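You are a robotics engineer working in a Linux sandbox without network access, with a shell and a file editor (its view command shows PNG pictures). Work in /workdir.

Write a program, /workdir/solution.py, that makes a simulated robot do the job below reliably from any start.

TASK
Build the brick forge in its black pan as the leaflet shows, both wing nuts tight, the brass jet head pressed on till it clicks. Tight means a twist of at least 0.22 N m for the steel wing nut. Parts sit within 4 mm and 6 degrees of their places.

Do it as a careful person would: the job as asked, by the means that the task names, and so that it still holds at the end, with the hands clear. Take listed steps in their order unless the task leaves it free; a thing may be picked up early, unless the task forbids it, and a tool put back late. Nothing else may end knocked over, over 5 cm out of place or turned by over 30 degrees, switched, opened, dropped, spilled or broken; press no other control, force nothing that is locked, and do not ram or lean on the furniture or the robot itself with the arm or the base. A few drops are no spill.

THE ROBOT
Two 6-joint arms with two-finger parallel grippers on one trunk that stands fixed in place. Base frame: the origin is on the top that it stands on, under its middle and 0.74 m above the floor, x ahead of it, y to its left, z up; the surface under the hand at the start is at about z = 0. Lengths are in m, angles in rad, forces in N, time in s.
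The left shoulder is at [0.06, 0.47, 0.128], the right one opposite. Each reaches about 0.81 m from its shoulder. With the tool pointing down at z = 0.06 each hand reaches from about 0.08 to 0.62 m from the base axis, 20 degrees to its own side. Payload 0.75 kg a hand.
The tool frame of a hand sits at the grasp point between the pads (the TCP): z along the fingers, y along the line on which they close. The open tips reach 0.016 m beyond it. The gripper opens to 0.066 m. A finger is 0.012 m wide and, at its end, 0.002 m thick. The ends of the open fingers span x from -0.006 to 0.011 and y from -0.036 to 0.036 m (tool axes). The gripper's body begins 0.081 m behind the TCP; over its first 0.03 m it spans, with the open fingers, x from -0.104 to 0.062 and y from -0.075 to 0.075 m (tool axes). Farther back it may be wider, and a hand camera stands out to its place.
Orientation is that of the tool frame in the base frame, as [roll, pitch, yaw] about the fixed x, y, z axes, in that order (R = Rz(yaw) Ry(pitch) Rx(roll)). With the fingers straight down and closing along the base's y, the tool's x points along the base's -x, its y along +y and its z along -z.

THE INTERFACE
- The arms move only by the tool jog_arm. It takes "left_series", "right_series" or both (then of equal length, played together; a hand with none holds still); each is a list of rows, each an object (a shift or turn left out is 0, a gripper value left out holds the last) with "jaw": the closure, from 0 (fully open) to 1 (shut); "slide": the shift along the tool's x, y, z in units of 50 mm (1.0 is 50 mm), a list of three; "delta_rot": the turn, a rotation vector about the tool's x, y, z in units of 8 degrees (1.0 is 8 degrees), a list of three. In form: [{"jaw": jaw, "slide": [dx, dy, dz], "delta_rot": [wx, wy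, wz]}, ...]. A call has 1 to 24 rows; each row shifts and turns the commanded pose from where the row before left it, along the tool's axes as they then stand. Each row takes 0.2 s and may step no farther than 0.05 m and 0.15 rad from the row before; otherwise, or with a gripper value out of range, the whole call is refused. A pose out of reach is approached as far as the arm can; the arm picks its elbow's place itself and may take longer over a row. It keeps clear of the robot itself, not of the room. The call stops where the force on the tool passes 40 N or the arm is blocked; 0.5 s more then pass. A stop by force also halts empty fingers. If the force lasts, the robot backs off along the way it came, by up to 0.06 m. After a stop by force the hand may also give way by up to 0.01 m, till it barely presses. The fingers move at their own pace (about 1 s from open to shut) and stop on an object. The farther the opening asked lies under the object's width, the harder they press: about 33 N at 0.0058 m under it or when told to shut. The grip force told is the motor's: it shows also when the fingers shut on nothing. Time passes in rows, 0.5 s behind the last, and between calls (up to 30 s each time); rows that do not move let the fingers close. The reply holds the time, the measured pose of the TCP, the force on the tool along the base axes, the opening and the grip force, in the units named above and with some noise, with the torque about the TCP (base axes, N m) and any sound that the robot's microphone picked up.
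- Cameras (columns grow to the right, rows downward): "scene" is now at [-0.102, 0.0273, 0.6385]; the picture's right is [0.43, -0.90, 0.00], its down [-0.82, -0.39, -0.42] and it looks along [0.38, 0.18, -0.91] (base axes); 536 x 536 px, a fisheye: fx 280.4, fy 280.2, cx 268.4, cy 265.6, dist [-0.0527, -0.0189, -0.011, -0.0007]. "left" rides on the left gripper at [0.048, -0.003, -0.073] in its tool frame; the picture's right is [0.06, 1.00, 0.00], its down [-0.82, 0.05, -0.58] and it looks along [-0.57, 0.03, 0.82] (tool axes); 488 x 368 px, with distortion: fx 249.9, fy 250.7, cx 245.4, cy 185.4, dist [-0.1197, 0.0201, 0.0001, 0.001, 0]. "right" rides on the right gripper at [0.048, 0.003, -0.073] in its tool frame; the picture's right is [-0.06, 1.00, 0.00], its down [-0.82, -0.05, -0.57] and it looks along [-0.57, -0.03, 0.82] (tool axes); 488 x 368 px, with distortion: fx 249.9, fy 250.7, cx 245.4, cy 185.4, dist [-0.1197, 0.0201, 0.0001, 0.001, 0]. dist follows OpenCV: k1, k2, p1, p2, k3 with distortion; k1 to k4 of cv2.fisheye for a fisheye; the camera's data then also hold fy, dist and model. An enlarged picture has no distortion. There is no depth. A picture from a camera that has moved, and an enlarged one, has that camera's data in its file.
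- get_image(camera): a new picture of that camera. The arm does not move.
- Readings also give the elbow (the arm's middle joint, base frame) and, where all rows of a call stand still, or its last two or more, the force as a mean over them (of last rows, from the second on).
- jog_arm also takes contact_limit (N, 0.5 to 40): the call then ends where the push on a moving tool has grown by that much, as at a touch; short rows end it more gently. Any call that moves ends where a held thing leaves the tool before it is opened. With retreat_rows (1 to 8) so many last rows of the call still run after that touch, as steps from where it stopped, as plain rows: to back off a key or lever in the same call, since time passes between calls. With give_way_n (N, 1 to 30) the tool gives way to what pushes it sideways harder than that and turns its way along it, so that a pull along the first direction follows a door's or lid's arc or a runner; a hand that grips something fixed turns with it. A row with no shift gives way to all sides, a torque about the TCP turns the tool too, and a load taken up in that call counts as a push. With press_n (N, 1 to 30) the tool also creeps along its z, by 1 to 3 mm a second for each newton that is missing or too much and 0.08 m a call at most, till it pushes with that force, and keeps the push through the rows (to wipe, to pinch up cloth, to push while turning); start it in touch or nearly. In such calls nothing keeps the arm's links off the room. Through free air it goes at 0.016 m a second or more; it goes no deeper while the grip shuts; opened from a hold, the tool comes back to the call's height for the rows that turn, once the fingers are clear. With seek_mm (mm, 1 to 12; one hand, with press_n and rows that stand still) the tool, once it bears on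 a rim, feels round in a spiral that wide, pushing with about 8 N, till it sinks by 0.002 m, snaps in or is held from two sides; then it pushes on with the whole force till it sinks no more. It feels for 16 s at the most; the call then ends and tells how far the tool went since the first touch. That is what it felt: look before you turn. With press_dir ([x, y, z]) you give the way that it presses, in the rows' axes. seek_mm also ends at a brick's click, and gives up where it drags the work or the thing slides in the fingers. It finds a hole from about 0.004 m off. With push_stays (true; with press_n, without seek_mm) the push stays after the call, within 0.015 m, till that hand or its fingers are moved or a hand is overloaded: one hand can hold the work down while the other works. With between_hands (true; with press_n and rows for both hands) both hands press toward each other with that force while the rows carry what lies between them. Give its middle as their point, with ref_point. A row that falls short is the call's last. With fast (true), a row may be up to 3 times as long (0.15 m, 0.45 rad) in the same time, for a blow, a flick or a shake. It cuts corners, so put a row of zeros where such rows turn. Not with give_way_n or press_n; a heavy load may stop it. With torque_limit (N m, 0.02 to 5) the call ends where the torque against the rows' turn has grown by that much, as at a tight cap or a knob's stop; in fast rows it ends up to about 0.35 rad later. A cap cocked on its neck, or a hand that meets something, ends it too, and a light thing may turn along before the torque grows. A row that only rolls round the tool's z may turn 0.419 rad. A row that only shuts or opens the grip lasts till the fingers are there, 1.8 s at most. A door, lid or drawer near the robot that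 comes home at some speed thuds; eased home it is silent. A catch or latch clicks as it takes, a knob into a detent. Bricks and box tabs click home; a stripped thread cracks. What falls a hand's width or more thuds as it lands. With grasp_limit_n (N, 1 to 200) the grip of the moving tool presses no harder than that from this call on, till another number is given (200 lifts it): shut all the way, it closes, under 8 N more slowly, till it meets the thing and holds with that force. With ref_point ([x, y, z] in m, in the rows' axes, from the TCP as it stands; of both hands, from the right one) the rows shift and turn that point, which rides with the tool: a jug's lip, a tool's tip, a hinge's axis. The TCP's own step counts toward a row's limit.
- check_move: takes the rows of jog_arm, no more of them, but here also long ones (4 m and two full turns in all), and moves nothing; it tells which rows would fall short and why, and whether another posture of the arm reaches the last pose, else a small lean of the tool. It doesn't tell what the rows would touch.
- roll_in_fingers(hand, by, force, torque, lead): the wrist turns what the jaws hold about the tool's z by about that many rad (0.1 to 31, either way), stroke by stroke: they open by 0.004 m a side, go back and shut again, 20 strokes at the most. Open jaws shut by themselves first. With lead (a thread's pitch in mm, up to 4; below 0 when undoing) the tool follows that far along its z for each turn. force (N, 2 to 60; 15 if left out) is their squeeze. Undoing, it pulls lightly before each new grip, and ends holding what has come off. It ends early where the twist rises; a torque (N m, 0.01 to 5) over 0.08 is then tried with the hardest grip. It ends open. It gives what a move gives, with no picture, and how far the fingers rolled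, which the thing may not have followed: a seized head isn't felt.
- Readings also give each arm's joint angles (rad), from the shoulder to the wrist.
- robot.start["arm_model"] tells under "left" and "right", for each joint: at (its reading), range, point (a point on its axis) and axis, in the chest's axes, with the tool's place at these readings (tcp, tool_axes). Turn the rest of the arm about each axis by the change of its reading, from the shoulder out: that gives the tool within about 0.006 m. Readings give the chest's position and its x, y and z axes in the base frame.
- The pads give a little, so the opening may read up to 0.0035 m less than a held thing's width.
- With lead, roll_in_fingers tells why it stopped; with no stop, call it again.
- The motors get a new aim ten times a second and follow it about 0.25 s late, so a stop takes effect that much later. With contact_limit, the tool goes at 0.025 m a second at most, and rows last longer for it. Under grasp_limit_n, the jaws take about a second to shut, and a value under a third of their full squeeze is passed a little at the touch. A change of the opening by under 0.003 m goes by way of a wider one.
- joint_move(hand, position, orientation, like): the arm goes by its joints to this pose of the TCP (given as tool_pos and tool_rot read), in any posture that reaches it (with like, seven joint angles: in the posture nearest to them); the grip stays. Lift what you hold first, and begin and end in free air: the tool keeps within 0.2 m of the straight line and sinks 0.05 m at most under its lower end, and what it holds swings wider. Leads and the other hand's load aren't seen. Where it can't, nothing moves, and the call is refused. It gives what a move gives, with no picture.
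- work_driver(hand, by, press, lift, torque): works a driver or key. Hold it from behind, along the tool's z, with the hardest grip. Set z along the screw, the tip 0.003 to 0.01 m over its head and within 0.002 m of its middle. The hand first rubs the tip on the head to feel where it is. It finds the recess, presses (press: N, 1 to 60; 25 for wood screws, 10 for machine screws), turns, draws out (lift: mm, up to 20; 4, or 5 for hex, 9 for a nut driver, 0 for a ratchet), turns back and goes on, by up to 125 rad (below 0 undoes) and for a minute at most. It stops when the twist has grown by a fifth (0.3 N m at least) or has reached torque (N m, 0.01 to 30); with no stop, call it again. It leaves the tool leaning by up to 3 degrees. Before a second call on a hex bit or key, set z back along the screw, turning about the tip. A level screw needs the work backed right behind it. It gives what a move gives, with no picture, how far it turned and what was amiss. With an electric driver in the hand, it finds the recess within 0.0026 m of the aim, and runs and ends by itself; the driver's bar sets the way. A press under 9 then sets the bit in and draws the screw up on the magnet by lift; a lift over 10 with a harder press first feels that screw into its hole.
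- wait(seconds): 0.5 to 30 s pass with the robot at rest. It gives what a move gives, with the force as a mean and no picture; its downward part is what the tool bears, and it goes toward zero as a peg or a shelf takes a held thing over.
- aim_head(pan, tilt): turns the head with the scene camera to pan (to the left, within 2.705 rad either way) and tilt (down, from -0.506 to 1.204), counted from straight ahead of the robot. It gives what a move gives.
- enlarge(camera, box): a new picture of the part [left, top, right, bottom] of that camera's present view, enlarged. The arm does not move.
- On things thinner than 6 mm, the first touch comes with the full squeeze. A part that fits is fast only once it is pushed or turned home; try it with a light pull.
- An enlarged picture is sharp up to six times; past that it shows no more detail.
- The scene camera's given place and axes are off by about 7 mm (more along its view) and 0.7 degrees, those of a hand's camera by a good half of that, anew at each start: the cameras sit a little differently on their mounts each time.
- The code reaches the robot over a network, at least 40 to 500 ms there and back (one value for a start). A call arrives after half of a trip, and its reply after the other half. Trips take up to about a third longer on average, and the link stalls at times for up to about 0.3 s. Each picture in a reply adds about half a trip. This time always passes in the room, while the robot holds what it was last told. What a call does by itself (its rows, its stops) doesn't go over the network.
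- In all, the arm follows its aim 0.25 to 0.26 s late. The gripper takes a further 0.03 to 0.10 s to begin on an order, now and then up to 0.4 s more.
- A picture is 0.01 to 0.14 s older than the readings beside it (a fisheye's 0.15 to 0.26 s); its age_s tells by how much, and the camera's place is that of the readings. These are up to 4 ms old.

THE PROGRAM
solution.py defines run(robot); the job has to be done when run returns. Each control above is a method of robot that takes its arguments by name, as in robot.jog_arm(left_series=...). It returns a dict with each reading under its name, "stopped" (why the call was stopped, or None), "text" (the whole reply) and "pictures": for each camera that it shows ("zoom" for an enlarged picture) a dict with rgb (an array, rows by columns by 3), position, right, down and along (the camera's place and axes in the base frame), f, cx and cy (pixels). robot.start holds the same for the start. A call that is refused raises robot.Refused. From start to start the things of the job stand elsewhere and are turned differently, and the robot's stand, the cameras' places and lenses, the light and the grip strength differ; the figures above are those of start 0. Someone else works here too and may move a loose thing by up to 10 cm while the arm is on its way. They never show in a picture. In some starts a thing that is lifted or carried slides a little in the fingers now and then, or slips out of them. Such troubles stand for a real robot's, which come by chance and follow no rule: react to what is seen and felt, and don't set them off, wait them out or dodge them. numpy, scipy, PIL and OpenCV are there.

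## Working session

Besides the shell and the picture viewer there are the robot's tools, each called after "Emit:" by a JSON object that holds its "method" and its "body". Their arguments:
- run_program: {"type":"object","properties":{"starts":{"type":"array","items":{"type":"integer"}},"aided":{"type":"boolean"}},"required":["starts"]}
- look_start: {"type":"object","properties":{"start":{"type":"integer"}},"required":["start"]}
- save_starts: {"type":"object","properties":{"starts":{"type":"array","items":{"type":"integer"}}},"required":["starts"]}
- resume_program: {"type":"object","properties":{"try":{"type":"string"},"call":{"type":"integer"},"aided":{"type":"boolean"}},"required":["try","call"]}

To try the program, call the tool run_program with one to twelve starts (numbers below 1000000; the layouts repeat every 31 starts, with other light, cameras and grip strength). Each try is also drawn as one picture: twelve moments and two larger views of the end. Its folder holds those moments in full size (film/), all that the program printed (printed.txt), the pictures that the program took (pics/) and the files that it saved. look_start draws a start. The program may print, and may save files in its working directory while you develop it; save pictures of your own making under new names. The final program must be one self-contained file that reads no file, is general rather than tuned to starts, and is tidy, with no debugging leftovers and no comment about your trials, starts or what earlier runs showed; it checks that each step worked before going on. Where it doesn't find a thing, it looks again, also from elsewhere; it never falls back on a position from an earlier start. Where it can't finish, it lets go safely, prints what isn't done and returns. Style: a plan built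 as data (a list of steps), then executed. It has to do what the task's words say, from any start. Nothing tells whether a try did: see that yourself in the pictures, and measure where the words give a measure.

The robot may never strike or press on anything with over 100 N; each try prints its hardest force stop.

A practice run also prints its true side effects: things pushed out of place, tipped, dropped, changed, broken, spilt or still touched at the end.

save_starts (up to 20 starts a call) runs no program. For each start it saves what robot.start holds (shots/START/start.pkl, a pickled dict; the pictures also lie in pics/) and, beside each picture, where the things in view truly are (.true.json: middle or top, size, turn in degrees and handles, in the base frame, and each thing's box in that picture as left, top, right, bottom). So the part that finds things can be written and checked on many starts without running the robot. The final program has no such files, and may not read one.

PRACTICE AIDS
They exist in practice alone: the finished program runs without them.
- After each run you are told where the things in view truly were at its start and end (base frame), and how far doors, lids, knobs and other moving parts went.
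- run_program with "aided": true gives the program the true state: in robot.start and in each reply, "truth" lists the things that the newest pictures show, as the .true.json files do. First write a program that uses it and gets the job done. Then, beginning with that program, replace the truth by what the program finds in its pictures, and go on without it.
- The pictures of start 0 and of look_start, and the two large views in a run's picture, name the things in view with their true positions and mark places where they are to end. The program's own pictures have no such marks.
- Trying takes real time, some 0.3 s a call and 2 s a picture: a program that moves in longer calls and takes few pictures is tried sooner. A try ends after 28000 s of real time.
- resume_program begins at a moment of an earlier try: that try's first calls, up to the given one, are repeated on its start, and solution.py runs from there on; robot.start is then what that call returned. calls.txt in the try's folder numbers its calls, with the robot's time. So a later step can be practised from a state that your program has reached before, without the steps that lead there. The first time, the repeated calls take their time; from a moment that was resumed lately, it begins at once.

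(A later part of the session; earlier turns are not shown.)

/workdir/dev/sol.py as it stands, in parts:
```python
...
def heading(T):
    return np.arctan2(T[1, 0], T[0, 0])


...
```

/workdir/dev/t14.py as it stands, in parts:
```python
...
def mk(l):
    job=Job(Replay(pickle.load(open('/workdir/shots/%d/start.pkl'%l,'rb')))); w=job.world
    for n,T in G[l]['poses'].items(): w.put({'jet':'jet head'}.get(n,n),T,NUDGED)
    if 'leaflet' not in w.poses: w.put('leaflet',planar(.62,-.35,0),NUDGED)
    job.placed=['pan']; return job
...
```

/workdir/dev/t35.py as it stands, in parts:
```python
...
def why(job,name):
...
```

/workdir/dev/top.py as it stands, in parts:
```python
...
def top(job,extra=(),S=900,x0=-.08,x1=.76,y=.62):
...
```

```bash
cd /workdir; sed -n 381,760p src/p7*.py
```

```text
        for side in self.arms:
            stops = [source @ tools, eased(side, source @ tools @ shift(z=-HOVER))] + [free @ tools] * (free is not source)
            rates = np.max([[self.rate(side, Ts, opening, obstacles) for opening in openings] for Ts in stops], 0) + [[0], [0.5]]
            rates += strain(side, backward(side, free @ tools), KINDS[step.kind].mass)
            again = sum(np.abs(tools - old.tool).max((1, 2)) < 0.2 for old in self.tried if (old.name, old.side) == (name, side))
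            found[side] = costs + rates.min(0) + 0.25 * again, openings[rates.argmin(0)]
        return found

    def table_steps(self, name, source, righting=False):
        """For each grip that suits a part at the pose source, a Step that sets it down at the origin, as it lay or righted."""
        kind, number = PARTS[name], attitude(PARTS[name], source)
        return [Step('', None, kind, 'pan', RESTS[kind][grip.righted if righting else number], shift(z=0.02), 0.0,
                     TIPPING if righting else LEANS, k)
                for k, grip in enumerate(KINDS[kind].grips) if attitude(kind, grip.rest) == number]

    def access(self, name, source, obstacles, righting=False):
        """Cost of the easiest grasp of the part at the pose source."""
        return min((costs.min() for step in self.table_steps(name, source, righting)
                    for costs, _ in self.taking(step, name, source, obstacles).values()), default=np.inf)

    def barred(self, side, T):
        """Whether the robot would not let the hand come to the tool pose T, so near to its own body."""
        hand = np.vstack([finger_points(OPEN), PALM_SKIN])
        return (clearance(T[None], hand, [(np.eye(4), TRUNK)], 0.06)[0] < 0.05
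                and self.arms[side].barred(self.world.joints(side, np.array([PARKED[side], eased(side, T @ shift(z=-HOVER)), T]))))

    def choose(self, step, name, source):
        """The best Task that takes the part from the pose source to the step's place, or None."""
        spec, base, tools, tasks = KINDS[step.kind], self.world.at(step.base), self.grasps(step)[0], []
        obstacles, free, grip = self.obstacles([name]), self.drawn_out(name, source), spec.grips[step.grip]
        for side, (costs, openings) in self.taking(step, name, source, obstacles).items():
            k = np.flatnonzero(np.isfinite(costs))
            for i in range(spec.symmetry if len(k) else 0):
                place = step.place @ turn(Z, 2 * np.pi * i / spec.symmetry)
                there, before = base @ place @ tools[k], eased(side, base @ step.lead @ place @ tools[k])
                total = costs[k] + strain(side, backward(side, there), spec.mass) + np.max(
                    [self.rate(side, Ts, grip.width + 0.008, obstacles) for Ts in (there, before, eased(side, there @ shift(z=-0.04)))], 0)
                tasks += [Task(cost, name, side, openings[j], tools[j], step.base, place, step.lead, step.touch, step.place, grip)
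                          for cost, j in zip(total, k) if np.isfinite(cost)]
        terrain = Terrain(obstacles, 0.8 * MARGINS[-1]) if tasks else None
        for task in sorted(tasks, key=lambda task: task.cost)[:12]:
            hand = np.vstack([finger_points(task.opening), PALM_SKIN])
            trips = ((free @ task.tool, eased(task.side, base @ task.lead @ task.place @ task.tool),
                      np.vstack([finger_points(grip.width), PALM_SKIN, apply(inv(task.tool), SKINS[step.kind])])),
                     (PARKED[task.side], eased(task.side, source @ task.tool @ shift(z=-HOVER)), hand))
            if all(any(routes(task.side, *trip, terrain, MARGINS[-1])) for trip in trips) \
                    and not any(self.barred(task.side, T @ task.tool) for T in (source, base @ task.place)):
                return task
        return None

    def spots(self, name, rest, near, count):
        """Poses for a part in the attitude rest on roomy spots of the table, those near the given point first."""
        kind, pan = PARTS[name], self.world.at('pan')
        grid = np.mgrid[0.11:0.56:0.03, -0.36:0.37:0.03, 0:np.pi * (2 if attitude(kind, rest) else 1):np.pi / 4].reshape(3, -1).T
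        Ts = pose(rot(grid[:, 2:] * Z), grid * (1, 1, 0)) @ rest
        room = clearance(Ts, SKINS[kind][::3], self.obstacles([name]) + [(pan @ shift(z=-0.02), SHAPES['pan'][:1])], 0.05)
        cost, found = np.where(room > 0.015, np.linalg.norm(grid[:, :2] - near[:2], axis=1) - 4 * room, np.inf), []
        while len(found) < count and np.isfinite(cost.min()):
            k = cost.argmin()
            found.append(Ts[k])
            cost += np.where(np.arange(len(grid)) == k, np.inf, 0.05 * (np.abs(grid - grid[k]).max(1) < 0.07))
        return found

    def detour(self, name, onward, righting=False):
        """The best Task that sets the part down elsewhere on the table; its cost includes onward(its new pose)."""
        source, obstacles, best = self.world.at(name), self.obstacles([name]), []
        for step in self.table_steps(name, source, righting):
            tasks, middles = [], [self.spots(name, step.place, np.array([0.2, 0.2 * p[1]]), 16) for p in SHOULDERS.values()]
            if np.isfinite(min(costs.min() for costs, _ in self.taking(step, name, source, obstacles).values())):
                for T in itertools.chain(*zip(*middles)):
                    cost = onward(T)
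                    task = self.choose(step._replace(place=inv(self.world.at('pan')) @ T), name, source) if np.isfinite(cost) else None
                    tasks += [task._replace(cost=task.cost + cost)] if task else []
                    if len(tasks) == 6:
                        break
            best += tasks
        return cheapest(best)

    def aside(self, name, ghosts=()):
        """The Task that takes a part to where it is easy to pick up again and leaves the ghosts room, or None."""
        obstacles = self.obstacles([name]) + list(ghosts)
        return self.detour(name, lambda T: self.access(name, T, obstacles))

    def holds(self, name, side, tools, obstacles):
        """Cost of bringing the wide open hand to a part at each of these poses in its frame."""
        Ts = self.world.at(name) @ tools
        return np.maximum(self.rate(side, Ts, OPEN, obstacles), self.rate(side, eased(side, Ts @ shift(z=-HOVER)), OPEN, obstacles))

    def haul(self, name):
        """The best Drag that brings a far part within easy reach.  Taken aslant, the part tips to suit the pads."""
        kind, source, obstacles, drags = PARTS[name], self.world.at(name), self.obstacles([name]), []
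        moves = np.array([planar(*(distance * rot(angle * Z)[:2, 0]), yaw) for distance in (0.03, 0.05, 0.07, 0.1)
                          for angle in np.arange(0, 360, 22.5) * DEG for yaw in np.arange(-40, 41, 20) * DEG])
        moves = [move for move in moves if clearance(line(source, source @ move), SKINS[kind][::3], obstacles, 0.01).min() > 0.008]
        for side, yaw, lean in itertools.product(self.arms if moves else (), (0, np.pi), np.array([0, 20, -20]) * DEG):
            def hold(roll):
                return shift(z=KINDS[kind].grips[0].height - 0.003) @ turn(X, roll) @ tool_pose(0 * Z, yaw, lean)

            costs = self.holds(name, side, hold(ROLLS), self.obstacles()) + 2 * np.abs(ROLLS) + abs(lean)
            roll = ROLLS[costs.argmin()]
            ends = np.array(moves) @ hold(roll.clip(-10 * DEG, 10 * DEG))
            costs = costs.min() + self.rate(side, source @ ends, OPEN, obstacles)
            drags += [(cost + np.abs(untwist(move)) @ (3, 3, 0, 0, 0, 0.2), move, Drag(0, name, side, OPEN, hold(roll), end))
                      for cost, move, end in zip(costs, moves, ends) if np.isfinite(cost)]
        return cheapest(drag._replace(cost=1 + cost + self.access(name, source @ move, obstacles), path=line(drag.tool, drag.path, 0.004))
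                        for cost, move, drag in sorted(drags, key=lambda row: row[0])[:60])

    def pry(self, name):
        """The Drag that levers a wedged part out from under the plate by its free end, or first a Task that makes room for that."""
        kind, source, pan = PARTS[name], self.world.at(name), self.world.at('pan')
        jam = SKINS[kind][SHAPES['pan'][0].gap(apply(inv(pan) @ source, SKINS[kind]).T).argmin()] * (1, 1, 0)
        end = -np.sign(jam[0]) * (SHAPES[kind][0].half[0] - 0.018) * (not KINDS[kind].round) * X
        sense = np.sign(np.cross(end - jam, jam - apply(inv(source), pan[:3, 3]))[2])
        swing = pose(p=jam) @ turn(Z, sense * np.arange(1, 31) * 1.5 * DEG) @ pose(p=-jam)
        ghosts = [(source @ T, SHAPES[kind]) for T in swing[::-6]]
        for other in (other for other in self.loose() if other != name and PARTS[other] in KINDS):
            if clearance(self.world.at(other)[None], SKINS[PARTS[other]], ghosts, 0.05)[0] < 0.045:
                return self.aside(other, ghosts)
        tools = tool_pose(end + (KINDS[kind].grips[0].height - 0.004) * Z, np.array([0, np.pi]))
        return cheapest(Drag(cost, name, side, OPEN, tool, swing @ tool) for side in self.arms
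                        for tool, cost in zip(tools, self.holds(name, side, tools, self.obstacles([name]))
                                              + self.rate(side, source @ swing[-1] @ tools, OPEN, [])))

    def preliminary(self, step, name):
        """The Task or Drag that has to come first where the step cannot be done, or not well, with the part as it lies."""
        source, obstacles = self.world.at(name), self.obstacles([name])

        def onward(T):
            if attitude(step.kind, T):
                return self.access(name, T, obstacles, righting=True) + 1
            return getattr(self.choose(step, name, T), 'cost', np.inf) + 0.3

        access, fallen = self.access(name, source, obstacles), attitude(step.kind, source)
        tasks = [self.haul(name)] if access > 2 and not fallen else []
        if np.isfinite(access):
            return cheapest(tasks + [fallen and self.detour(name, onward, righting=True) or self.detour(name, onward)])
        return cheapest(tasks + [self.aside(other) for other in self.loose() if other != name and PARTS[other] in KINDS
                                 and np.isfinite(self.access(name, source, self.obstacles([name, other])))])

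    def fetch(self, step):
        """Picks up a part for the step.  First it may be freed, dragged, set down elsewhere or righted, or a neighbour be moved."""
        for rounds in range(7):
            names = [name for name in self.loose() if PARTS[name] == step.kind]
            direct = cheapest(self.choose(step, name, self.world.at(name)) for name in names)
            task = self.pry(self.wedged) if self.wedged in names else None
            if not task and direct and (rounds or direct.cost < 1.6):
                return self.pick(direct)
            task = task or cheapest([direct] + [self.preliminary(step, name) for name in names])
            if not task:
                break
            if task is direct:
                return self.pick(direct)
            self.drag(task) if isinstance(task, Drag) else self.set_down(self.pick(task))
        raise Trouble(f'no {step.kind} can be reached' if names else f'no {step.kind} is in sight')

    def unsteadiness(self, name, T):
        """The doubt about a part that was last seen at T: it may lie askew unless it rests on the bare table."""
        kind = PARTS[name]
        under, propped = ground(kind, T), clearance(T[None], SKINS[kind], [(self.world.at('pan'), HOLDER)])[0] < 0.005
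        return PROPPED if propped or under[2, 3] > 0.005 or tilt(under) > 3 * DEG else FALLEN if attitude(kind, T) else NUDGED

    def reach_for(self, task):
        """Brings the open fingers around a part, by sight."""
        world, name, side = self.world, task.name, task.side
        planned = world.at(name) @ task.tool
        self.park(OTHER[side])
        self.arms[side].grip(task.opening)
        self.travel(side, planned @ shift(z=-HOVER))
        world.loosen(name, self.unsteadiness(name, world.at(name)))
        self.expect(side, name)
        if attitude(PARTS[name], world.at(name)):
            self.see_lying(side, name)
        if np.abs(apply(planned, PALM_SKIN) - apply(world.at(name) @ task.tool, PALM_SKIN)).max() > 0.025:
            raise Trouble(f'the {name} lies otherwise than it seemed from afar')
        for other in self.vacated([other for other in self.loose() if other != name]):
            raise Trouble(f'the {other} has been moved')
        for back, tolerance in ((0.035, 0.0015), (0, 0.001)):
            self.bring(side, world.at(name) @ task.tool @ shift(z=-back), tolerance)
            fit = self.study(self.hand_view(side), [name]).get(name)
            if not fit or fit.share < 0.55:
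                self.expect(side, name)

    def drag(self, task):
        name, side, arm = task.name, task.side, self.arms[task.side]
        self.reach_for(task)
        path, self.wedged = self.world.at(name) @ task.path, None
        self.world.forget(name)
        arm.grip(0)
        self.follow(side, eased(side, path), free=False)
        arm.unload()
        arm.grip(OPEN)
        self.move(side, self.world.tool(side) @ shift(z=-HOVER), 0.008)
        self.seek(side, name, path[-1, :3, 3])

    def pick(self, task):
        self.tried.append(task)
        self.widths[task.name] = task.grip.width
        self.reach_for(task)
        self.close_on(task.name, task.side)
        self.slide_out(task)
        self.arms[task.side].load = KINDS[PARTS[task.name]].mass
        self.move(task.side, shift(z=0.015) @ self.world.tool(task.side), 0.005)
        self.check_hold(task)
        return task

    def slide_out(self, task):
        """Draws a gripped part along the table until nothing is over it."""
        for beyond in (0.004, 0.01, 0.016, 0.022):
            source, tool = self.world.at(task.name), self.world.tool(task.side)
            way = (self.drawn_out(task.name, source) - source)[:3, 3]
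            if not way.any():
                return
            for T in line(tool, pose(p=way + beyond * unit(way)) @ tool, 0.008):
                self.follow(task.side, eased(task.side, T[None]), free=False)
                if np.linalg.norm(self.arms[task.side].force[:2]) > WEDGED:
                    self.wedged = task.name
                    raise Trouble(f'the {task.name} is wedged under the pan')
            self.check_hold(task)
        raise Trouble(f'the {task.name} does not come out from under the pan')

    def close_on(self, name, side):
        arm = self.arms[side]
        arm.grip(0)
        arm.rest()
        if not self.grips(name, side):
            self.world.forget(name)
            raise Trouble(f'the fingers did not close on the {name}')
        self.world.hand_over(name, side)
        self.world.loosen(name, spread(1.2, 1.0))

    def grips(self, name, side):
        return -0.005 < self.arms[side].opening - self.widths[name] < 0.003

    def check_hold(self, task, also=()):
        """Measures anew how the part sits between the pads."""
        name, A = task.name, adjoint(inv(self.world.poses[task.name]))
        self.world.loosen(name, A @ SLIDE @ A.T + spread(0, 3 * Z) * KINDS[PARTS[name]].round)
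        if not self.grips(name, task.side) or not self.look(task.side, name, also):
            raise Trouble(f'the {name} does not sit in the hand as it did')

    def see_in_hand(self, name, side):
        """Finds out how a part sits between the pads after it has slid or swung far."""
        world, held, found = self.world, self.world.poses[name], []
        views = [self.hand_view(side), self.scene_view(apply(world.tool(side), 0.1 * AROUND))]
        A = adjoint(inv(held))
        world.loosen(name, A @ SLIDE @ A.T)
        for angle, slid in itertools.product(np.arange(-72, 73, 12) * DEG, (0, 0.01)):
            world.poses[name] = turn(Y, angle) @ pose(p=-slid * held[:3, 2]) @ held
            fits = [world.measure(view, name, need=np.inf) for view in views]
            found.append((sum(fit.count * (fit.share - 0.5) for fit in fits if fit), world.poses[name]))
        score, best = max(found, key=lambda row: row[0])
        world.poses[name] = best if score > 0 else held
        for view in views if score > 0 else ():
            self.study(view, [name])

    def tool_for(self, task, by=np.eye(4)):
        """The tool pose that has the held part at its place, moved by a motion in the frame of its base."""
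        return self.world.at(task.base) @ by @ task.place @ inv(self.world.poses[task.name])

    def offset(self, task):
        """The shift of the part's middle from its place, and the turn, in the axes of the place."""
        middle = shift(*SHAPES[PARTS[task.name]][0].middle)
        error = untwist(inv(self.world.at(task.base) @ task.place @ middle) @ self.world.at(task.name) @ middle)
        return error[:3], error[3:] * (1, 1, KINDS[PARTS[task.name]].symmetry == 2)

    def lower(self, task, press=0.002):
        """Carries the held part over its place, lines it up and lets it down until it bears."""
        side = task.side
        self.travel(side, self.tool_for(task, task.lead))
        self.check_hold(task, ['pan'])
        self.bring(side, self.tool_for(task, task.lead), 0.002)
        for aim in AIMS:
            self.bring(side, self.tool_for(task, shift(z=task.touch + 0.01)), 0.001)
            if not self.look(side, task.name, ['pan']):
                self.check_hold(task, ['pan'])
            self.bring(side, self.tool_for(task, shift(*aim, task.touch + 0.004)), 0.0006)
            self.move(side, self.tool_for(task, shift(*aim, -press)), 0.003, free=False)
            if self.offset(task)[0][2] > 0.0015:
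                self.move(side, self.tool_for(task, shift(*aim, -press - 0.003)), 0.003, free=False)
                self.check_hold(task, ['pan'])
            if self.offset(task)[0][2] < 0.0025:
                return
        raise Trouble(f'the {task.name} does not go down into its place')

    def let_go(self, name, side, opening):
        self.world.hand_over(name, None)
        self.arms[side].unload()
        self.arms[side].grip(opening)

    def release(self, name, side):
        self.let_go(name, side, self.widths[name] + 0.008)
        self.arms[side].rest()
        self.world.loosen(name, spread(2, 2))
        self.move(side, self.world.tool(side) @ shift(z=-0.05), 0.008)

    def set_down(self, task):
        """Puts a held part on a spot of the table."""
        self.travel(task.side, self.tool_for(task, task.lead))
        self.check_hold(task)
        self.bring(task.side, self.tool_for(task, shift(z=0.005)), 0.002)
        self.move(task.side, self.tool_for(task, shift(z=-0.003)), 0.002, free=False)
        self.release(task.name, task.side)
        self.world.seat(task.name, task.base, task.spot, self.unsteadiness(task.name, self.world.at(task.base) @ task.spot))
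        self.expect(task.side, task.name)

    def sits(self, task):
        shifted, turned = self.offset(task)
        return np.linalg.norm(shifted[:2]) < 0.0037 and shifted[2] < 0.003 and np.linalg.norm(turned) < 5 * DEG

    def confirm(self, task):
        """Looks whether the part that was let go sits in its place."""
        if not self.look(task.side, task.name, ['pan']) or not self.sits(task):
            raise Trouble(f'the {task.name} is not seen in its place')

    def arrived(self, step):
        """The Task of a part that has come to sit in the step's place although the attempt broke off, or None."""
        world, task = self.world, self.tried[-1]
        goal = world.at(step.base) @ step.place
        if PARTS[task.name] != step.kind or task.name in world.poses and np.linalg.norm((world.at(task.name) - goal)[:3, 3]) > 0.04:
            return None
        view = self.scene_view(np.vstack([self.outline(['pan']), apply(goal, SKINS[step.kind])]))
        self.study(view, self.placed)
        before, found = world.belief(), []
        for yaw in np.arange(0, 180, 20) * DEG if step.kind == 'nut' else (0, np.pi):
            world.believe(before)
            world.seat(task.name, step.base, step.place @ turn(Z, yaw), PROPPED)
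            fit = world.measure(view, task.name)
            found.append((fit.share if fit else 0, world.belief()))
        share, belief = max(found, key=lambda row: row[0])
        world.believe(belief if share > 0.65 else before)
        if share > 0.65:
            yaw = heading(inv(goal) @ world.at(task.name))
            task = task._replace(base=step.base, place=step.place @ turn(Z, yaw if step.kind == 'nut' else yaw - wrap(yaw, np.pi)))
            return task if self.sits(task) else None
        return None

    def recover(self):
        """After a trouble: frees the hands safely and looks again."""
        for side, arm in self.arms.items():
            arm.rest()
            for name in self.held(side):
                if name in self.placed:
                    self.let_go(name, side, OPEN)
                elif self.grips(name, side):
                    self.put_away(name, side)
                else:
                    self.world.forget(name)
                    arm.load = 0
            if np.linalg.norm(self.world.tool(side)[:3, 3] - PARKED[side][:3, 3]) > 0.06:
                arm.grip(min(arm.opening + 0.008, OPEN))
                back = eased(side, self.world.tool(side) @ shift(z=-0.04))
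                if within_reach(side, back):
                    self.move(side, back, 0.008)
        self.survey()

    def put_away(self, name, side):
        """Sets a held part down: straight down if it is just over the table, else on the nearest spot that suits the hand."""
        self.see_in_hand(name, side)
        kind, now, tool = PARTS[name], self.world.at(name), inv(self.world.poses[name])
        height = apply(now, SKINS[kind])[:, 2].min()
        goal = shift(z=-height) @ now @ tool
        if height > 0.02:
            rest = RESTS[kind][attitude(kind, now)]
            lean = unit(np.cross(now[2, :3], rest[2, :3])) * np.arccos(min(now[2, :3] @ rest[2, :3], 1))
            for share, T, yaw in itertools.product((0, 0.5, 1), self.spots(name, rest, now[:3, 3], 80), (0, np.pi)):
                goal = pose(p=T[:3, 3] * (1, 1, 0)) @ turn(Z, yaw) @ lying(kind, pose(T[:3, :3] @ rot(share * lean))) @ tool
                if self.rate(side, np.array([goal, shift(z=0.02) @ goal]), self.widths[name] + 0.02, self.obstacles([name])).max() < 0.5:
                    break
            else:
                raise Trouble(f'no room for the {name}')
            self.travel(side, shift(z=0.02) @ goal)
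            self.bring(side, shift(z=0.005) @ goal, 0.002)
        self.move(side, shift(z=-0.003) @ goal, 0.002, free=False)
        self.release(name, side)
        self.world.forget(name)
```

```bash
cd /workdir; cat src/p8*.py
```

```text
# ---------------------------------------------------------------- the steps

NUT_START_Z, NUT_SEAT_Z = ROD_Z - 0.0045, ROOF_Z + STRAP_Z + 0.0015
RUN_DOWN = 33.5     # turn from the start of the thread that leaves a nut just over the strap
STROKE_END = 2.6    # of the last joint, either way
CAUGHT = 6.5        # N of pull that a nut withstands only on its thread
TIGHT = 0.6         # N m as read; this includes the joint's own friction
DOOR_Z = 0.055


def make_room(job, step):
    """Moves away the parts that the growing forge would wall in."""
    bare = job.obstacles([name for name in job.loose() if PARTS[name] in KINDS])
    ghosts, frames = [], dict(pan=job.world.at('pan'))
    for later in (later for later in PLAN if later.lead is not None):
        for name in (name for name in job.loose() if PARTS[name] == later.kind):
            now, then = (job.access(name, job.world.at(name), obstacles) for obstacles in (bare, bare + ghosts))
            task = job.aside(name, ghosts) if then > max(now + 0.5, 1.6) else None
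            if task:
                job.set_down(job.pick(task))
        frames[later.kind] = frames[later.base] @ later.place
        ghosts.append((frames[later.kind], SHAPES[later.kind]))


def set_in(job, step):
    """Lets a part down into its place."""
    task = job.fetch(step)
    job.lower(task)
    job.release(task.name, task.side)
    job.confirm(task)
    return task


def start_nut(job, step):
    """Sets a nut on its rod and gives it its first turn; a light pull tells that the thread has caught."""
    task = job.fetch(step)
    side, arm = task.side, job.arms[task.side]
    task = task._replace(place=task.place @ turn(Z, job.world.joints(side, job.tool_for(task))[5] + STROKE_END))
    job.travel(side, job.tool_for(task, task.lead))
    for press in (0.003, 0.005, 0.007):
        job.bring(side, job.tool_for(task, shift(z=task.touch + 0.01)), 0.001)
        job.check_hold(task, ['pan'])
        job.bring(side, job.tool_for(task, shift(z=task.touch + 0.003)), 0.0006)
        job.move(side, job.tool_for(task, shift(z=-press)), 0.002, free=False)
        if arm.roll(2 * STROKE_END, 0.23):
            raise Trouble(f'the {task.name} does not turn')
        before = job.world.tool(side)
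        for lift in (0.003, 0.005, 0.007):
            job.move(side, shift(z=lift) @ before, 0.002, free=False)
            if arm.force[2] < -CAUGHT:
                job.let_go(task.name, side, OPEN)
                return task
        job.move(side, shift(z=0.015) @ before, 0.003)
        arm.roll(-2 * STROKE_END)
    raise Trouble(f'the thread of the {task.name} does not catch')


def nut_task(job, step):
    """The task by which a nut came onto the step's rod."""
    return next(task for task in job.done if task and np.allclose(task.place[:2, 3], step.place[:2, 3]))


def turn_nut(job, task, angle, doubt=3):
    """Notes that a nut has been screwed down by this angle, give or take doubt (degrees)."""
    yaw = heading(inv(job.world.at('pan')) @ job.world.at(task.name)) - angle
    job.turned[task.name] = job.turned.get(task.name, 2 * STROKE_END) + angle
    height = max(NUT_START_Z - PITCH * job.turned[task.name] / (2 * np.pi), NUT_SEAT_Z)
    job.world.seat(task.name, 'pan', planar(*task.place[:2, 3], yaw, height), spread(np.array([0.4, 0.4, 1]), np.array([1, 1, doubt])))


def see_wings(job, task):
    """Looks how far a nut has truly followed the fingers."""
    view, found = job.hand_view(task.side), []
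    job.world.loosen('roof', spread(0.5, 0.4))
    job.study(view, ['pan', 'roof'])
    for ahead in np.arange(-90, 90, 22.5) * DEG:
        turn_nut(job, task, ahead, 8)
        fit = job.world.measure(view, task.name, need=np.inf)
        found += [(fit.share, ahead - fit.motion[5])] if fit else []
        turn_nut(job, task, -ahead)
    share, ahead = max(found, default=(0, 0))
    if share < 0.6:
        raise Trouble(f'the {task.name} is not seen on its rod')
    turn_nut(job, task, ahead)
    job.study(view, [task.name])


def regrip_nut(job, task):
    """Brings the open hand to a nut on its rod, turned well back, and shuts it on the hub."""
    world, side, arm = job.world, task.side, job.arms[task.side]

    def grasp():
        goals = world.at(task.name) @ turn(Z, np.array([0, np.pi])) @ tool_pose(KINDS['nut'].grips[0].height * Z)
        return goals[np.argmin(np.abs(world.joints(side, goals)[:, 5] + 1.3))]

    turn_nut(job, task, 0)
    if np.linalg.norm((world.tool(side) - grasp())[:3, 3]) > 0.01:
        job.park(OTHER[side])
        arm.grip(OPEN)
        job.travel(side, grasp() @ shift(z=-0.035))
        see_wings(job, task)
        job.bring(side, world.tool(side) @ shift(*(inv(world.tool(side)) @ grasp())[:3, 3]), 0.003)
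    if arm.roll(world.joints(side, grasp())[5] - arm.q[5]):
        raise Trouble('the open hand met something')
    job.bring(side, grasp(), 0.001, 4)
    arm.grip(0)
    if not job.grips(task.name, side):
        raise Trouble(f'the fingers did not close on the hub of the {task.name}')


def screw(job, task, enough):
    """Screws a nut down by half turns, until it has made enough turns or is tight.  Tells whether it is tight."""
    arm = job.arms[task.side]
    for stroke in range(20):
        regrip_nut(job, task)
        start, far = arm.q[5], job.turned[task.name] + np.pi < RUN_DOWN + 1
        end = min(start + np.pi, 2.9)
        met = arm.roll(end - start, 0.27 if far else 0.14, torque_limit=0.2 if far else 0.12)
        for _ in range(60 if met else 0):
            if abs(arm.torque[2]) > TIGHT or arm.q[5] > end - 0.02:
                break
            arm.roll(0.1 if abs(arm.torque[2]) < 0.35 else 0.035, 0.04)
        tight, slipped = abs(arm.torque[2]) > TIGHT, not job.grips(task.name, task.side)
        turn_nut(job, task, arm.q[5] - start)
        if met:
            arm.roll(-0.15)
        arm.grip(OPEN)
        if met or slipped or stroke % 4 == 0:
            see_wings(job, task)
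        if tight or job.turned[task.name] > enough:
            return tight
    raise Trouble(f'the {task.name} does not get tight')


def run_down(job, step):
    """Runs a nut down to just over the strap.  Tightened alone, it would lever the roof up."""
    task = nut_task(job, step)
    if screw(job, task, RUN_DOWN - np.pi / 2):
        raise Trouble(f'the {task.name} binds above the strap')
    return task


def tighten(job, step):
    """Screws a nut down until it withstands the twist TIGHT, and looks whether it bears on the strap."""
    task = nut_task(job, step)._replace(place=step.place)
    screw(job, task, np.inf)
    job.move(task.side, shift(z=0.035) @ job.world.tool(task.side), 0.01)
    job.world.loosen(task.name, spread(np.array([0, 0, 3]), 0))
    if job.look(task.side, task.name, ['pan']) and job.offset(task)[0][2] > 0.003:
        raise Trouble(f'the {task.name} binds above the strap')
    return task


def press_on(job, step):
    """Sets the jet head on the tube and presses until it clicks."""
    task = job.fetch(step)
    side, arm = task.side, job.arms[task.side]
    arm.clicked = False
    job.lower(task)
    seat = job.tool_for(task)
    for depth in np.arange(0.006, 0.04, 0.003):
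        if arm.clicked or arm.force[2] > 32:
            break
        job.follow(side, (shift(z=-depth) @ seat)[None], free=False)
    arm.unload()
    if not arm.clicked:
        raise Trouble('the jet head did not click')
    job.release(task.name, task.side)
    return task


def lean_in(job, step):
    """Stands the door in its slot against the outer rim, leaning away from the roof so that the fingers have room."""
    task = job.fetch(step._replace(place=DOOR_LEANING))
    job.lower(task)
    job.move(task.side, job.tool_for(task, shift(-0.006, 0, -0.001)), 0.002, free=False)
    job.release(task.name, task.side)
    job.world.loosen(task.name, spread(2, 6))
    if not job.look(task.side, task.name, ['pan']):
        raise Trouble('the door is not seen in its slot')


def stand_door(job, step):
    """Leans the door into its slot and pushes its top toward the walls with the shut fingers."""
    world = job.world
    if 'door' not in world.poses or np.linalg.norm((inv(world.at('pan')) @ world.at('door') - step.place)[:3, 3]) > 0.006 \
            or tilt(world.at('door')) > 14 * DEG:
        lean_in(job, step)
    leaning = job.tried[-1]
    task, side = leaning._replace(place=planar(*step.place[:2, 3], heading(leaning.place), FLOOR_Z)), leaning.side
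    R = (world.at('pan') @ leaning.place @ leaning.tool)[:3, :3]

    def tips(p):
        return pose(R, p) @ shift(-0.003, 0, -0.016)

    top = apply(world.at('door'), DOOR_Z * Z)
    job.arms[side].grip(0)
    if np.linalg.norm(world.tool(side)[:3, 3] - top) > 0.1:
        job.travel(side, tips(top) @ shift(z=-0.04))
        job.look(side, 'door', ['pan'])
    job.bring(side, tips(top + 0.006 * Z), 0.001)
    job.move(side, tips(top - 0.003 * Z), 0.003, free=False)
    job.move(side, tips(apply(world.at('pan') @ task.place, (DOOR_Z - 0.008) * Z)), 0.002, free=False)
    job.move(side, world.tool(side) @ shift(z=-0.05), 0.008)
    job.arms[side].grip(OPEN)
    world.loosen('door', spread(2, np.array([10, 1, 2])))
    job.look(side, 'door', ['pan'])
    job.park(side)
    job.confirm(task)
    return task


DOOR_LEAN = 17 * DEG
DOOR_LEANING = shift(-0.129 + 0.01 * np.tan(DOOR_LEAN), 0, FLOOR_Z) @ turn(Y, -DOOR_LEAN) @ planar(0.016, 0, np.pi / 2)
UPRIGHT = np.zeros(1)

PLAN = [
    Step('make room around the pan', make_room),
    Step('lay the hearth tile', set_in, 'tile', 'pan', planar(-0.0165, 0, 0, FLOOR_Z), shift(z=0.028), 0.008),
    Step('stand the back wall', set_in, 'back', 'pan', planar(0.0755, 0, np.pi / 2, FLOOR_Z), shift(z=0.04), 0.016),
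    Step('stand the right wall', set_in, 'wall', 'pan', shift(-0.0165, -0.0475, FLOOR_Z), shift(-0.012, 0, 0.04), 0.016),
    Step('stand the left wall', set_in, 'wall', 'pan', shift(-0.0165, 0.0475, FLOOR_Z), shift(-0.012, 0, 0.04), 0.016),
    Step('lay the roof on', set_in, 'roof', 'pan', shift(z=ROOF_Z), shift(z=0.035), 0.016),
    Step('start the left wing nut', start_nut, 'nut', 'pan', shift(0, ROD_Y, NUT_START_Z), shift(z=0.02), 0.0045, UPRIGHT),
    Step('run the left wing nut down', run_down, 'nut', 'pan', shift(0, ROD_Y, NUT_SEAT_Z)),
    Step('start the right wing nut', start_nut, 'nut', 'pan', shift(0, -ROD_Y, NUT_START_Z), shift(z=0.02), 0.0045, UPRIGHT),
    Step('run the right wing nut down', run_down, 'nut', 'pan', shift(0, -ROD_Y, NUT_SEAT_Z)),
    Step('tighten the right wing nut', tighten, 'nut', 'pan', shift(0, -ROD_Y, NUT_SEAT_Z)),
    Step('tighten the left wing nut', tighten, 'nut', 'pan', shift(0, ROD_Y, NUT_SEAT_Z)),
    Step('tighten the right wing nut again', tighten, 'nut', 'pan', shift(0, -ROD_Y, NUT_SEAT_Z)),
    Step('put the burner tube in', set_in, 'tube', 'roof', shift(z=COLLAR_Z - FLANGE_Z), shift(z=0.07), 0.052),
    Step('press the jet head on', press_on, 'jet', 'tube', shift(z=TUBE_Z - 0.015), shift(z=0.04), 0.015),
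    Step('stand the door in its slot', stand_door, 'door', 'pan', planar(-0.1125, 0, np.pi / 2, FLOOR_Z), shift(-0.008, 0, 0.03), 0.01),
]
ATTEMPTS = 8


def prepare(job):
    """Finds everything and learns the errors of both arms."""
    job.robot.aim_head(pan=0, tilt=1.1)
    job.world.head = view_pose(job.robot.get_image(camera='scene')['pictures']['scene'])
    job.survey()
    if 'pan' in job.missing():
        job.search()
    if 'pan' in job.missing():
        raise Trouble('the pan is not in sight')
    job.placed.append('pan')
    for side in ('right', 'left'):
        job.calibrate(side)
    job.search()
    job.begun = True


def carry_out(job, step):
    """Does one step, with fresh looks and other grasps after a trouble."""
    job.tried = []
    for attempt in range(ATTEMPTS):
        try:
            if attempt:
                job.recover()
            task = job.arrived(step) if job.tried else None
            if not task:
                if step.lead is not None and not any(PARTS[name] == step.kind for name in job.loose()):
                    job.survey()
                    job.search()
                task = step.action(job, step)
        except (Trouble, job.robot.Refused) as trouble:
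            print(f'{step.title}: {trouble}')
        else:
            job.done.append(task)
            job.placed += [task.name] if task and task.name not in job.placed else []
            return
    raise Trouble(f'could not {step.title}')


def run(robot):
    job = Job(robot)
    try:
        prepare(job)
        for step in PLAN:
            carry_out(job, step)
        for side in job.arms:
            job.park(side)
        print('The forge is built.')
    except (Trouble, robot.Refused) as trouble:
        print(f'Stopped: {trouble}.  Not done:', ', '.join(step.title for step in PLAN[len(job.done):]))
        try:
            job.recover()
        except (Trouble, robot.Refused) as trouble:
            print(f'The hands are not clear: {trouble}')
```

```bash
cd /workdir; cat dev/t14.py dev/t35.py dev/top.py; cat src/p3*.py
```

```text
from dv import *
import sys
G=pickle.load(open('/workdir/dev/survey_truth.pkl','rb'))
def mk(l):
    job=Job(Replay(pickle.load(open('/workdir/shots/%d/start.pkl'%l,'rb')))); w=job.world
    for n,T in G[l]['poses'].items(): w.put({'jet':'jet head'}.get(n,n),T,NUDGED)
    if 'leaflet' not in w.poses: w.put('leaflet',planar(.62,-.35,0),NUDGED)
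    job.placed=['pan']; return job
def dry(job):
    w=job.world; out=[]
    def desc(t):
        gs=[gravity(t.side,backward(t.side,T@t.tool),KINDS[PARTS[t.name]].mass)[1] for T in (job.drawn_out(t.name,w.at(t.name)),w.at(t.base)@t.place)]
        return '%s%.0f(%.1f%s%s)'%(t.side[0].upper(),-np.arcsin(t.tool[2,0])/DEG,t.cost,'n' if t.opening<t.grip.width+.009 else '',' g%.1f/%.1f'%tuple(gs) if max(gs)>10.3 else '')
    def pick(t):
        d=job.drawn_out(t.name,w.at(t.name))[:2,3]-w.at(t.name)[:2,3]
        out.append(desc(t)+(' out%s'%(d*1e3).round() if d.any() else '')); return t
    def set_down(t):
        out.append('[%s]>%s>'%(t.name,(w.at(t.base)@t.place)[:2,3])); w.put(t.name,w.at(t.base)@t.spot,NUDGED)
    def drag(t):
        M=t.path[-1]; r=Rotation.from_matrix((t.tool@DOWN)[:3,:3]).as_euler('ZYX'); T=w.at(t.name); e=T@M@inv(t.tool); c=(T@M@shift(z=.07))[:3,3]
        out.append('DRAG[%s]%s(%.1f) %s>%s '%(t.name,t.side[0],t.cost,(r/DEG).round(),(T@M)[:2,3])); job.wedged=None
        h=(T@M@inv(t.tool))[:3,0]; p=(T@M)[:3,3]-((T@planar(0,0,np.arctan2(h[1],h[0])-heading(T)))[:3,:3]@t.tool[:3,3])
        w.put(t.name,planar(p[0],p[1],np.arctan2(h[1],h[0])),NUDGED)
    job.pick=pick; job.set_down=set_down; job.drag=drag
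    if abs(w.at('tile')[:2,3]-(.37,.148)).max()<.01: job.wedged='tile'
    make_room(job,None)
    for step in PLAN:
        if step.lead is None: continue
        out.append(' | '+step.kind+' ')
        try: n=job.fetch(step._replace(place=DOOR_LEANING) if step.kind=='door' else step).name
        except Trouble: out.append('NONE'); n=[n for n in job.loose() if PARTS[n]==step.kind][0]
        w.put(n,w.at(step.base)@step.place,NUDGED); job.placed.append(n)
    return ''.join(out)
if __name__=='__main__':
  for l in map(int,sys.argv[1:]):
    t0=time.time(); s=dry(mk(l)); print(l,'%.0fs'%(time.time()-t0),s,flush=True)
from harness import *
def why(job,name):
    w=job.world; T=w.at(name); obs=job.obstacles([name]); P=inv(w.at('pan'))@T
    print(name,'in pan',(apply(P,SHAPES[PARTS[name]][0].middle)*1e3).round(),'tilt %.0f head %.0f'%(tilt(P)/DEG,heading(P)/DEG),'att',attitude(PARTS[name],T))
    for st in job.table_steps(name,T):
        tools=job.grasps(st)[0]
        if not len(tools): print('no tools'); continue
        Ts=T@tools; op=KINDS[st.kind].grips[st.grip].width+.008
        f=clearance(Ts,finger_points(op),obs,.01)*1e3; p=(clearance(Ts,PALM_SKIN,obs,.016)-.006)*1e3; ok=over_table(Ts,op)
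        for side in job.arms:
            r=within_reach(side,Ts)&ok
            print('  grip',st.grip,side,'reach',r.sum(),'of',len(r),'best gap',np.minimum(f,p)[r].max(initial=-99).round(1),'cost',job.taking(st,name,T,obs)[side][0].min().round(1))
if __name__=='__main__':
  for run,n,name in (('100',1050,'door'),('105',838,'door'),('112',631,'tube'),('105',475,'first nut'),('112',499,'second nut')):
    run='032_start'+run; ns=[int(f[-8:-4]) for f in sorted(glob.glob(rundir(run)+'/s0*.pkl')+glob.glob(rundir(run)+'/s1*.pkl'))]
    job=snap(run,min(ns,key=lambda k:abs(k-n)))[0]; print(run); why(job,name) if name in job.world.poses else print('missing')
from dv import *
def top(job,extra=(),S=900,x0=-.08,x1=.76,y=.62):
    w=job.world; im=np.full((int((x1-x0)*S),int(2*y*S),3),235,np.uint8)
    def px(P): return np.c_[(y-P[:,1])*S,(x1-P[:,0])*S].round().astype(np.int32)
    gs=[(apply(T,s.edges[:2].reshape(-1,3)),COLOURS.get(s.paint,(120,120,200))) for T,ss in list(w.part_solids())+list(extra) for s in ss]
    for P,c in sorted(gs,key=lambda g:g[0][:,2].max()):
        h=cv2.convexHull(px(P)); cv2.fillConvexPoly(im,h,c); cv2.polylines(im,[h],True,(0,0,0),1)
    for p in SHOULDERS.values():
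        for r in (.58,.7): cv2.circle(im,tuple(px(p[None])[0].tolist()),int(r*S),(255,0,0),1)
    return im
# ---------------------------------------------------------------- arms

UPPER_ARM, FOREARM, HAND = np.array([0.06, 0, 0.3]), 0.3, 0.2
LIMITS = np.array([[-3.0, -1.7, 0.45, -1.8, 0.25, -2.98], [3.0, 1.15, 3.0, 1.8, 2.14, 2.98]])
JOINT_AXES = np.array([Z, Y, Y, Z, Y, Z])
LINKS = np.array([0 * Z, UPPER_ARM, 0 * Z, FOREARM * Z, 0 * Z, HAND * Z])
OPEN = 0.066
STRENGTH = 10.8     # N m of weight that a shoulder can still raise; more it can only hold or let down


def forward(side, q):
    """Frames of the six joints and of the tool for joint angles q (one set or a stack)."""
    frames, T = [], pose(p=SHOULDERS[side])
    for axis, link, angle in zip(JOINT_AXES, LINKS, np.moveaxis(q, -1, 0)):
        frames.append(T @ turn(axis, angle))
        T = frames[-1] @ pose(p=link)
    return frames + [T]


def backward(side, T):
    """Joint angles for tool poses; out of reach, the elbow comes out straight and so beyond LIMITS."""
    wrist = T[..., :3, 3] - HAND * T[..., :3, 2] - SHOULDERS[side]
    waist = np.arctan2(wrist[..., 1], wrist[..., 0])
    d, upper = np.linalg.norm(wrist, axis=-1), np.linalg.norm(UPPER_ARM)
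    slope = np.arccos(wrist[..., 2] / d)
    shoulder = slope - np.arccos(np.clip((upper ** 2 + d ** 2 - FOREARM ** 2) / (2 * upper * d), -1, 1))
    forearm = slope + np.arccos(np.clip((FOREARM ** 2 + d ** 2 - upper ** 2) / (2 * FOREARM * d), -1, 1))
    shoulder = shoulder - np.arctan2(UPPER_ARM[0], UPPER_ARM[2])
    R = (inv(turn(Z, waist) @ turn(Y, forearm)) @ T)[..., :3, :3]
    return np.stack([waist, shoulder, forearm - shoulder, np.arctan2(R[..., 1, 2], R[..., 0, 2]),
                     np.arccos(np.clip(R[..., 2, 2], -1, 1)), np.arctan2(R[..., 2, 1], -R[..., 2, 0])], -1)


def screws(frames, about):
    """Shift of the point about, and turn, for a unit turn of each joint (one column each)."""
    axes = np.array([frame[:3, :3] @ axis for frame, axis in zip(frames, JOINT_AXES)])
    return np.vstack([np.cross(axes, about - np.array(frames)[:6, :3, 3]).T, axes.T])


def gravity(side, q, load):
    """Torque of the weight about each joint (N m)."""
    f = forward(side, q)
    p = [frame[..., :3, 3] for frame in f]
    masses = ((1, 0.8, 0.35 * p[1] + 0.65 * p[2]), (2, 0.75, (p[2] + p[4]) / 2), (4, 0.75, 0.55 * p[4] + 0.45 * p[6]), (5, load, p[6]))
    return np.stack([sum((np.cross(at - p[j], -9.81 * mass * Z) * (f[j][..., :3, :3] @ JOINT_AXES[j])).sum(-1)
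                         for link, mass, at in masses if link >= j) for j in range(6)], -1)


def strain(side, q, load):
    """Cost of holding a load at the joint angles q: it rises steeply near the shoulder's strength."""
    spare = STRENGTH - gravity(side, q, load)[..., 1]
    return 0.4 * np.maximum(0.8 - spare, 0) + 5 * np.maximum(0.2 - spare, 0)


class Arm:
    """Moves one arm by its joints, making up for their sag and for the dead band of their friction."""

    SAG = np.array([0, -0.16, -0.15, -0.65, -0.45, 0]) * DEG        # per N m
    BAND = np.array([0.14, 0.12, 0.12, 0.08, 0.2, 0.13]) * DEG
    BAND_PER_LOAD = np.array([0, 0.09, 0.065, 0, 0, 0]) * DEG       # per N m
    GRAIN = np.array([4, 4, 6, 12, 10, 18]) * 1e-4                  # smaller errors are lost in the readings
    TRUST = np.array([8, 8, 8, 0.7, 0.7, 0.7])                      # in the tool's readings against the joints'
    SENSE = dict(left=np.array([-1, 1, 1, -1, 1, -1]), right=np.ones(6))

    def __init__(self, robot, side):
        self.robot, self.side, self.load, self.clicked = robot, side, 0.0, False
        self.read(robot.start)
        self.command, self.way, self.bias, self.synced = self.q.copy(), np.zeros(6), np.zeros(6), False

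    def read(self, reply):
        def get(name):
            return np.array(reply[f'{self.side}_{name}'])

        q = get('joint angles')[[0, 1, 3, 4, 5, 6]] * self.SENSE[self.side]
        frames, told = forward(self.side, q), Rotation.from_euler('xyz', get('tool_rot')).as_matrix()
        miss = np.r_[get('tool_pos') - frames[-1][:3, 3], rotvec(told @ frames[-1][:3, :3].T)]
        J = screws(frames, get('tool_pos')) * self.TRUST[:, None]
        self.q = q + np.linalg.solve(J.T @ J + np.eye(6), J.T @ (self.TRUST * miss))
        self.opening, self.force, self.torque = float(get('opening')), get('contact_force'), get('torque')
        self.reply, self.clicked = reply, self.clicked or any(word in str(reply.get('heard')) for word in ('snap', 'click'))

    def rest(self, seconds=0.5):
        self.read(self.robot.wait(seconds=seconds))

    def lag(self, q, way):
        """How far the command has to lie beyond q for joints that move the given way."""
        torque = gravity(self.side, q, self.load)
        return self.SAG * torque + way * (self.BAND + self.BAND_PER_LOAD * np.abs(torque))

    def rows(self, commands):
        Ts = forward(self.side, commands)[-1]
        return [dict(slide=(step[:3] / 0.05).tolist(), delta_rot=(step[3:] / (8 * DEG)).tolist())
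                for step in map(untwist, inv(Ts[:-1]) @ Ts[1:])]

    def rows_to(self, commands):
        """The rows, 0.2 s each, that take the command through these joint angles."""
        rows = []
        for command in commands:
            ends = forward(self.side, np.array([self.command, command]))[-1]
            step = untwist(inv(ends[0]) @ ends[1])
            pieces = int(max(np.linalg.norm(step[:3]) / 0.044, np.linalg.norm(step[3:]) / 0.135)) + 1
            rows += self.rows(np.linspace(self.command, command, pieces + 1))
            self.command = command
        return rows

    def rows_to_hold(self):
        """Rows that take the command back to the middle of the dead band, so that shaking does not move the joints on."""
        surplus, self.way = self.lag(self.q, self.way) - self.lag(self.q, 0), np.zeros(6)
        return self.rows_to([self.command - surplus]) if surplus.any() else []

    def jog(self, rows, **options):
        """Plays rows; returns why they stopped early, or None.  After a stop, the robot's command can only be guessed."""
        for first in range(0, len(rows), 24):
            try:
                self.read(self.robot.jog_arm(**{f'{self.side}_series': rows[first:first + 24]}, **options))
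                stopped = self.reply['stopped'] or ('short of reach' if 'out of reach' in self.reply['text'] else None)
            except self.robot.Refused as refusal:
                stopped = f'refused ({refusal})'
            if stopped:
                self.command, self.way, self.bias, self.synced = self.q + self.lag(self.q, 0), np.zeros(6), np.zeros(6), False
                return stopped
        return None

    def barred(self, qs):
        """Whether the robot's guard of its own body would keep the arm from going through the joint angles qs."""
        rows = self.rows(np.vstack([self.command, qs + self.lag(qs, 0)]))
        return 'meet the robot' in self.robot.check_move(**{f'{self.side}_series': rows})['text']

    def sync(self):
        """Makes the guessed command the robot's own.  The hand has to be in free air."""
        if not self.synced:
            self.command, self.bias, self.synced = self.q + self.lag(self.q, self.way), np.zeros(6), True
            T = forward(self.side, self.command)[-1]
            self.read(self.robot.joint_move(hand=self.side, position=T[:3, 3].tolist(),
                                            orientation=Rotation.from_matrix(T[:3, :3]).as_euler('xyz').tolist(),
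                                            like=list(self.reply[f'{self.side}_joint angles'])))

    def roll(self, angle, step=0.4, **options):
        """Turns the last joint alone; above zero it tightens."""
        rows, count = self.rows_to_hold(), int(abs(angle) / step) + 1
        self.command = self.command + np.r_[np.zeros(5), angle]
        return self.jog(rows + [dict(delta_rot=[0, 0, float(angle / count / (8 * DEG))])] * count, **options)

    def follow(self, qs, free=True, **options):
        """Leads the joints through qs.  In free air, what they then fall short by corrects the next move."""
        start, aim, aims, ways = self.q, self.q, [], []
        for q in qs:
            moves = np.abs(q - aim) > self.GRAIN
            self.way, aim = np.where(moves, np.sign(q - aim), self.way), np.where(moves, q, aim)
            aims.append(aim)
            ways.append(self.way)
        lags = self.lag(np.array(aims), np.array(ways))
        biases = self.bias * np.exp(-np.abs(aims - start)[:, :5].max(1, keepdims=True) / 0.5)
        stopped = self.jog(self.rows_to(aims + lags + biases), **options)
        if free and not stopped:
            self.bias = (biases[-1] + (0.8 if np.abs(aim - start).max() > 0.15 else 0.55) * (aim - self.q)).clip(-2 * DEG, 2 * DEG)
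            self.bias[1] = max(self.bias[1], -0.5 * DEG if self.overloaded() else -1.2 * DEG)
        return stopped

    def overloaded(self):
        return gravity(self.side, self.q, self.load)[1] > STRENGTH

    def unload(self):
        """Stops bearing or pressing on what the hand holds, so that the hand stays where it is when it opens."""
        self.load, self.way = 0.0, np.zeros(6)
        self.jog(self.rows_to([self.q + self.lag(self.q, 0) + self.bias]))

    def grip(self, opening, **options):
        self.jog(self.rows_to_hold() + [dict(jaw=float(np.clip(1 - opening / OPEN, 0, 1)))], **options)
```

```bash
cd /workdir/dev; export OMP_NUM_THREADS=1 OPENBLAS_NUM_THREADS=1; cat > t37.py <<'E'
from t14 import *
from t35 import why
from top import top
job=mk(26); w=job.world
cv2.imwrite('/tmp/top26.png',top(job)[...,::-1])
for n in ('first nut','second nut'):
    print(n,w.at(n)[:3,3]); why(job,n)
print(w.at('pan')[:3,3],heading(w.at('pan')))
E
python t37.py; ls /workdir/shots/26/pics
```

```text
first nut [0.5  0.02 0.  ]
first nut in pan [116.  73.   7.] tilt 0 head 58 att 0
  grip 0 left reach 0 of 20 best gap -99.0 cost inf
  grip 0 right reach 7 of 20 best gap -1.3 cost inf
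  grip 1 left reach 8 of 20 best gap -1.1 cost inf
  grip 1 right reach 0 of 20 best gap -99.0 cost inf
  grip 5 left reach 0 of 20 best gap -99.0 cost inf
  grip 5 right reach 6 of 20 best gap 5.5 cost 2.6
  grip 6 left reach 0 of 20 best gap -99.0 cost inf
  grip 6 right reach 7 of 20 best gap -1.3 cost inf
second nut [0.25 0.29 0.  ]
second nut in pan [-139.  342.    7.] tilt 0 head 49 att 0
  grip 0 left reach 20 of 20 best gap 10.0 cost 0.0
  grip 0 right reach 0 of 20 best gap -99.0 cost inf
  grip 1 left reach 6 of 20 best gap 10.0 cost 0.3
  grip 1 right reach 0 of 20 best gap -99.0 cost inf
  grip 5 left reach 20 of 20 best gap 10.0 cost 0.3
  grip 5 right reach 0 of 20 best gap -99.0 cost inf
  grip 6 left reach 20 of 20 best gap 10.0 cost 0.3
  grip 6 right reach 0 of 20 best gap -99.0 cost inf
[ 0.39 -0.05  0.  ] 0.0
000_left.json
000_left.png
000_left.true.json
000_right.json
000_right.png
000_right.true.json
000_scene.json
000_scene.png
000_scene.true.json
```

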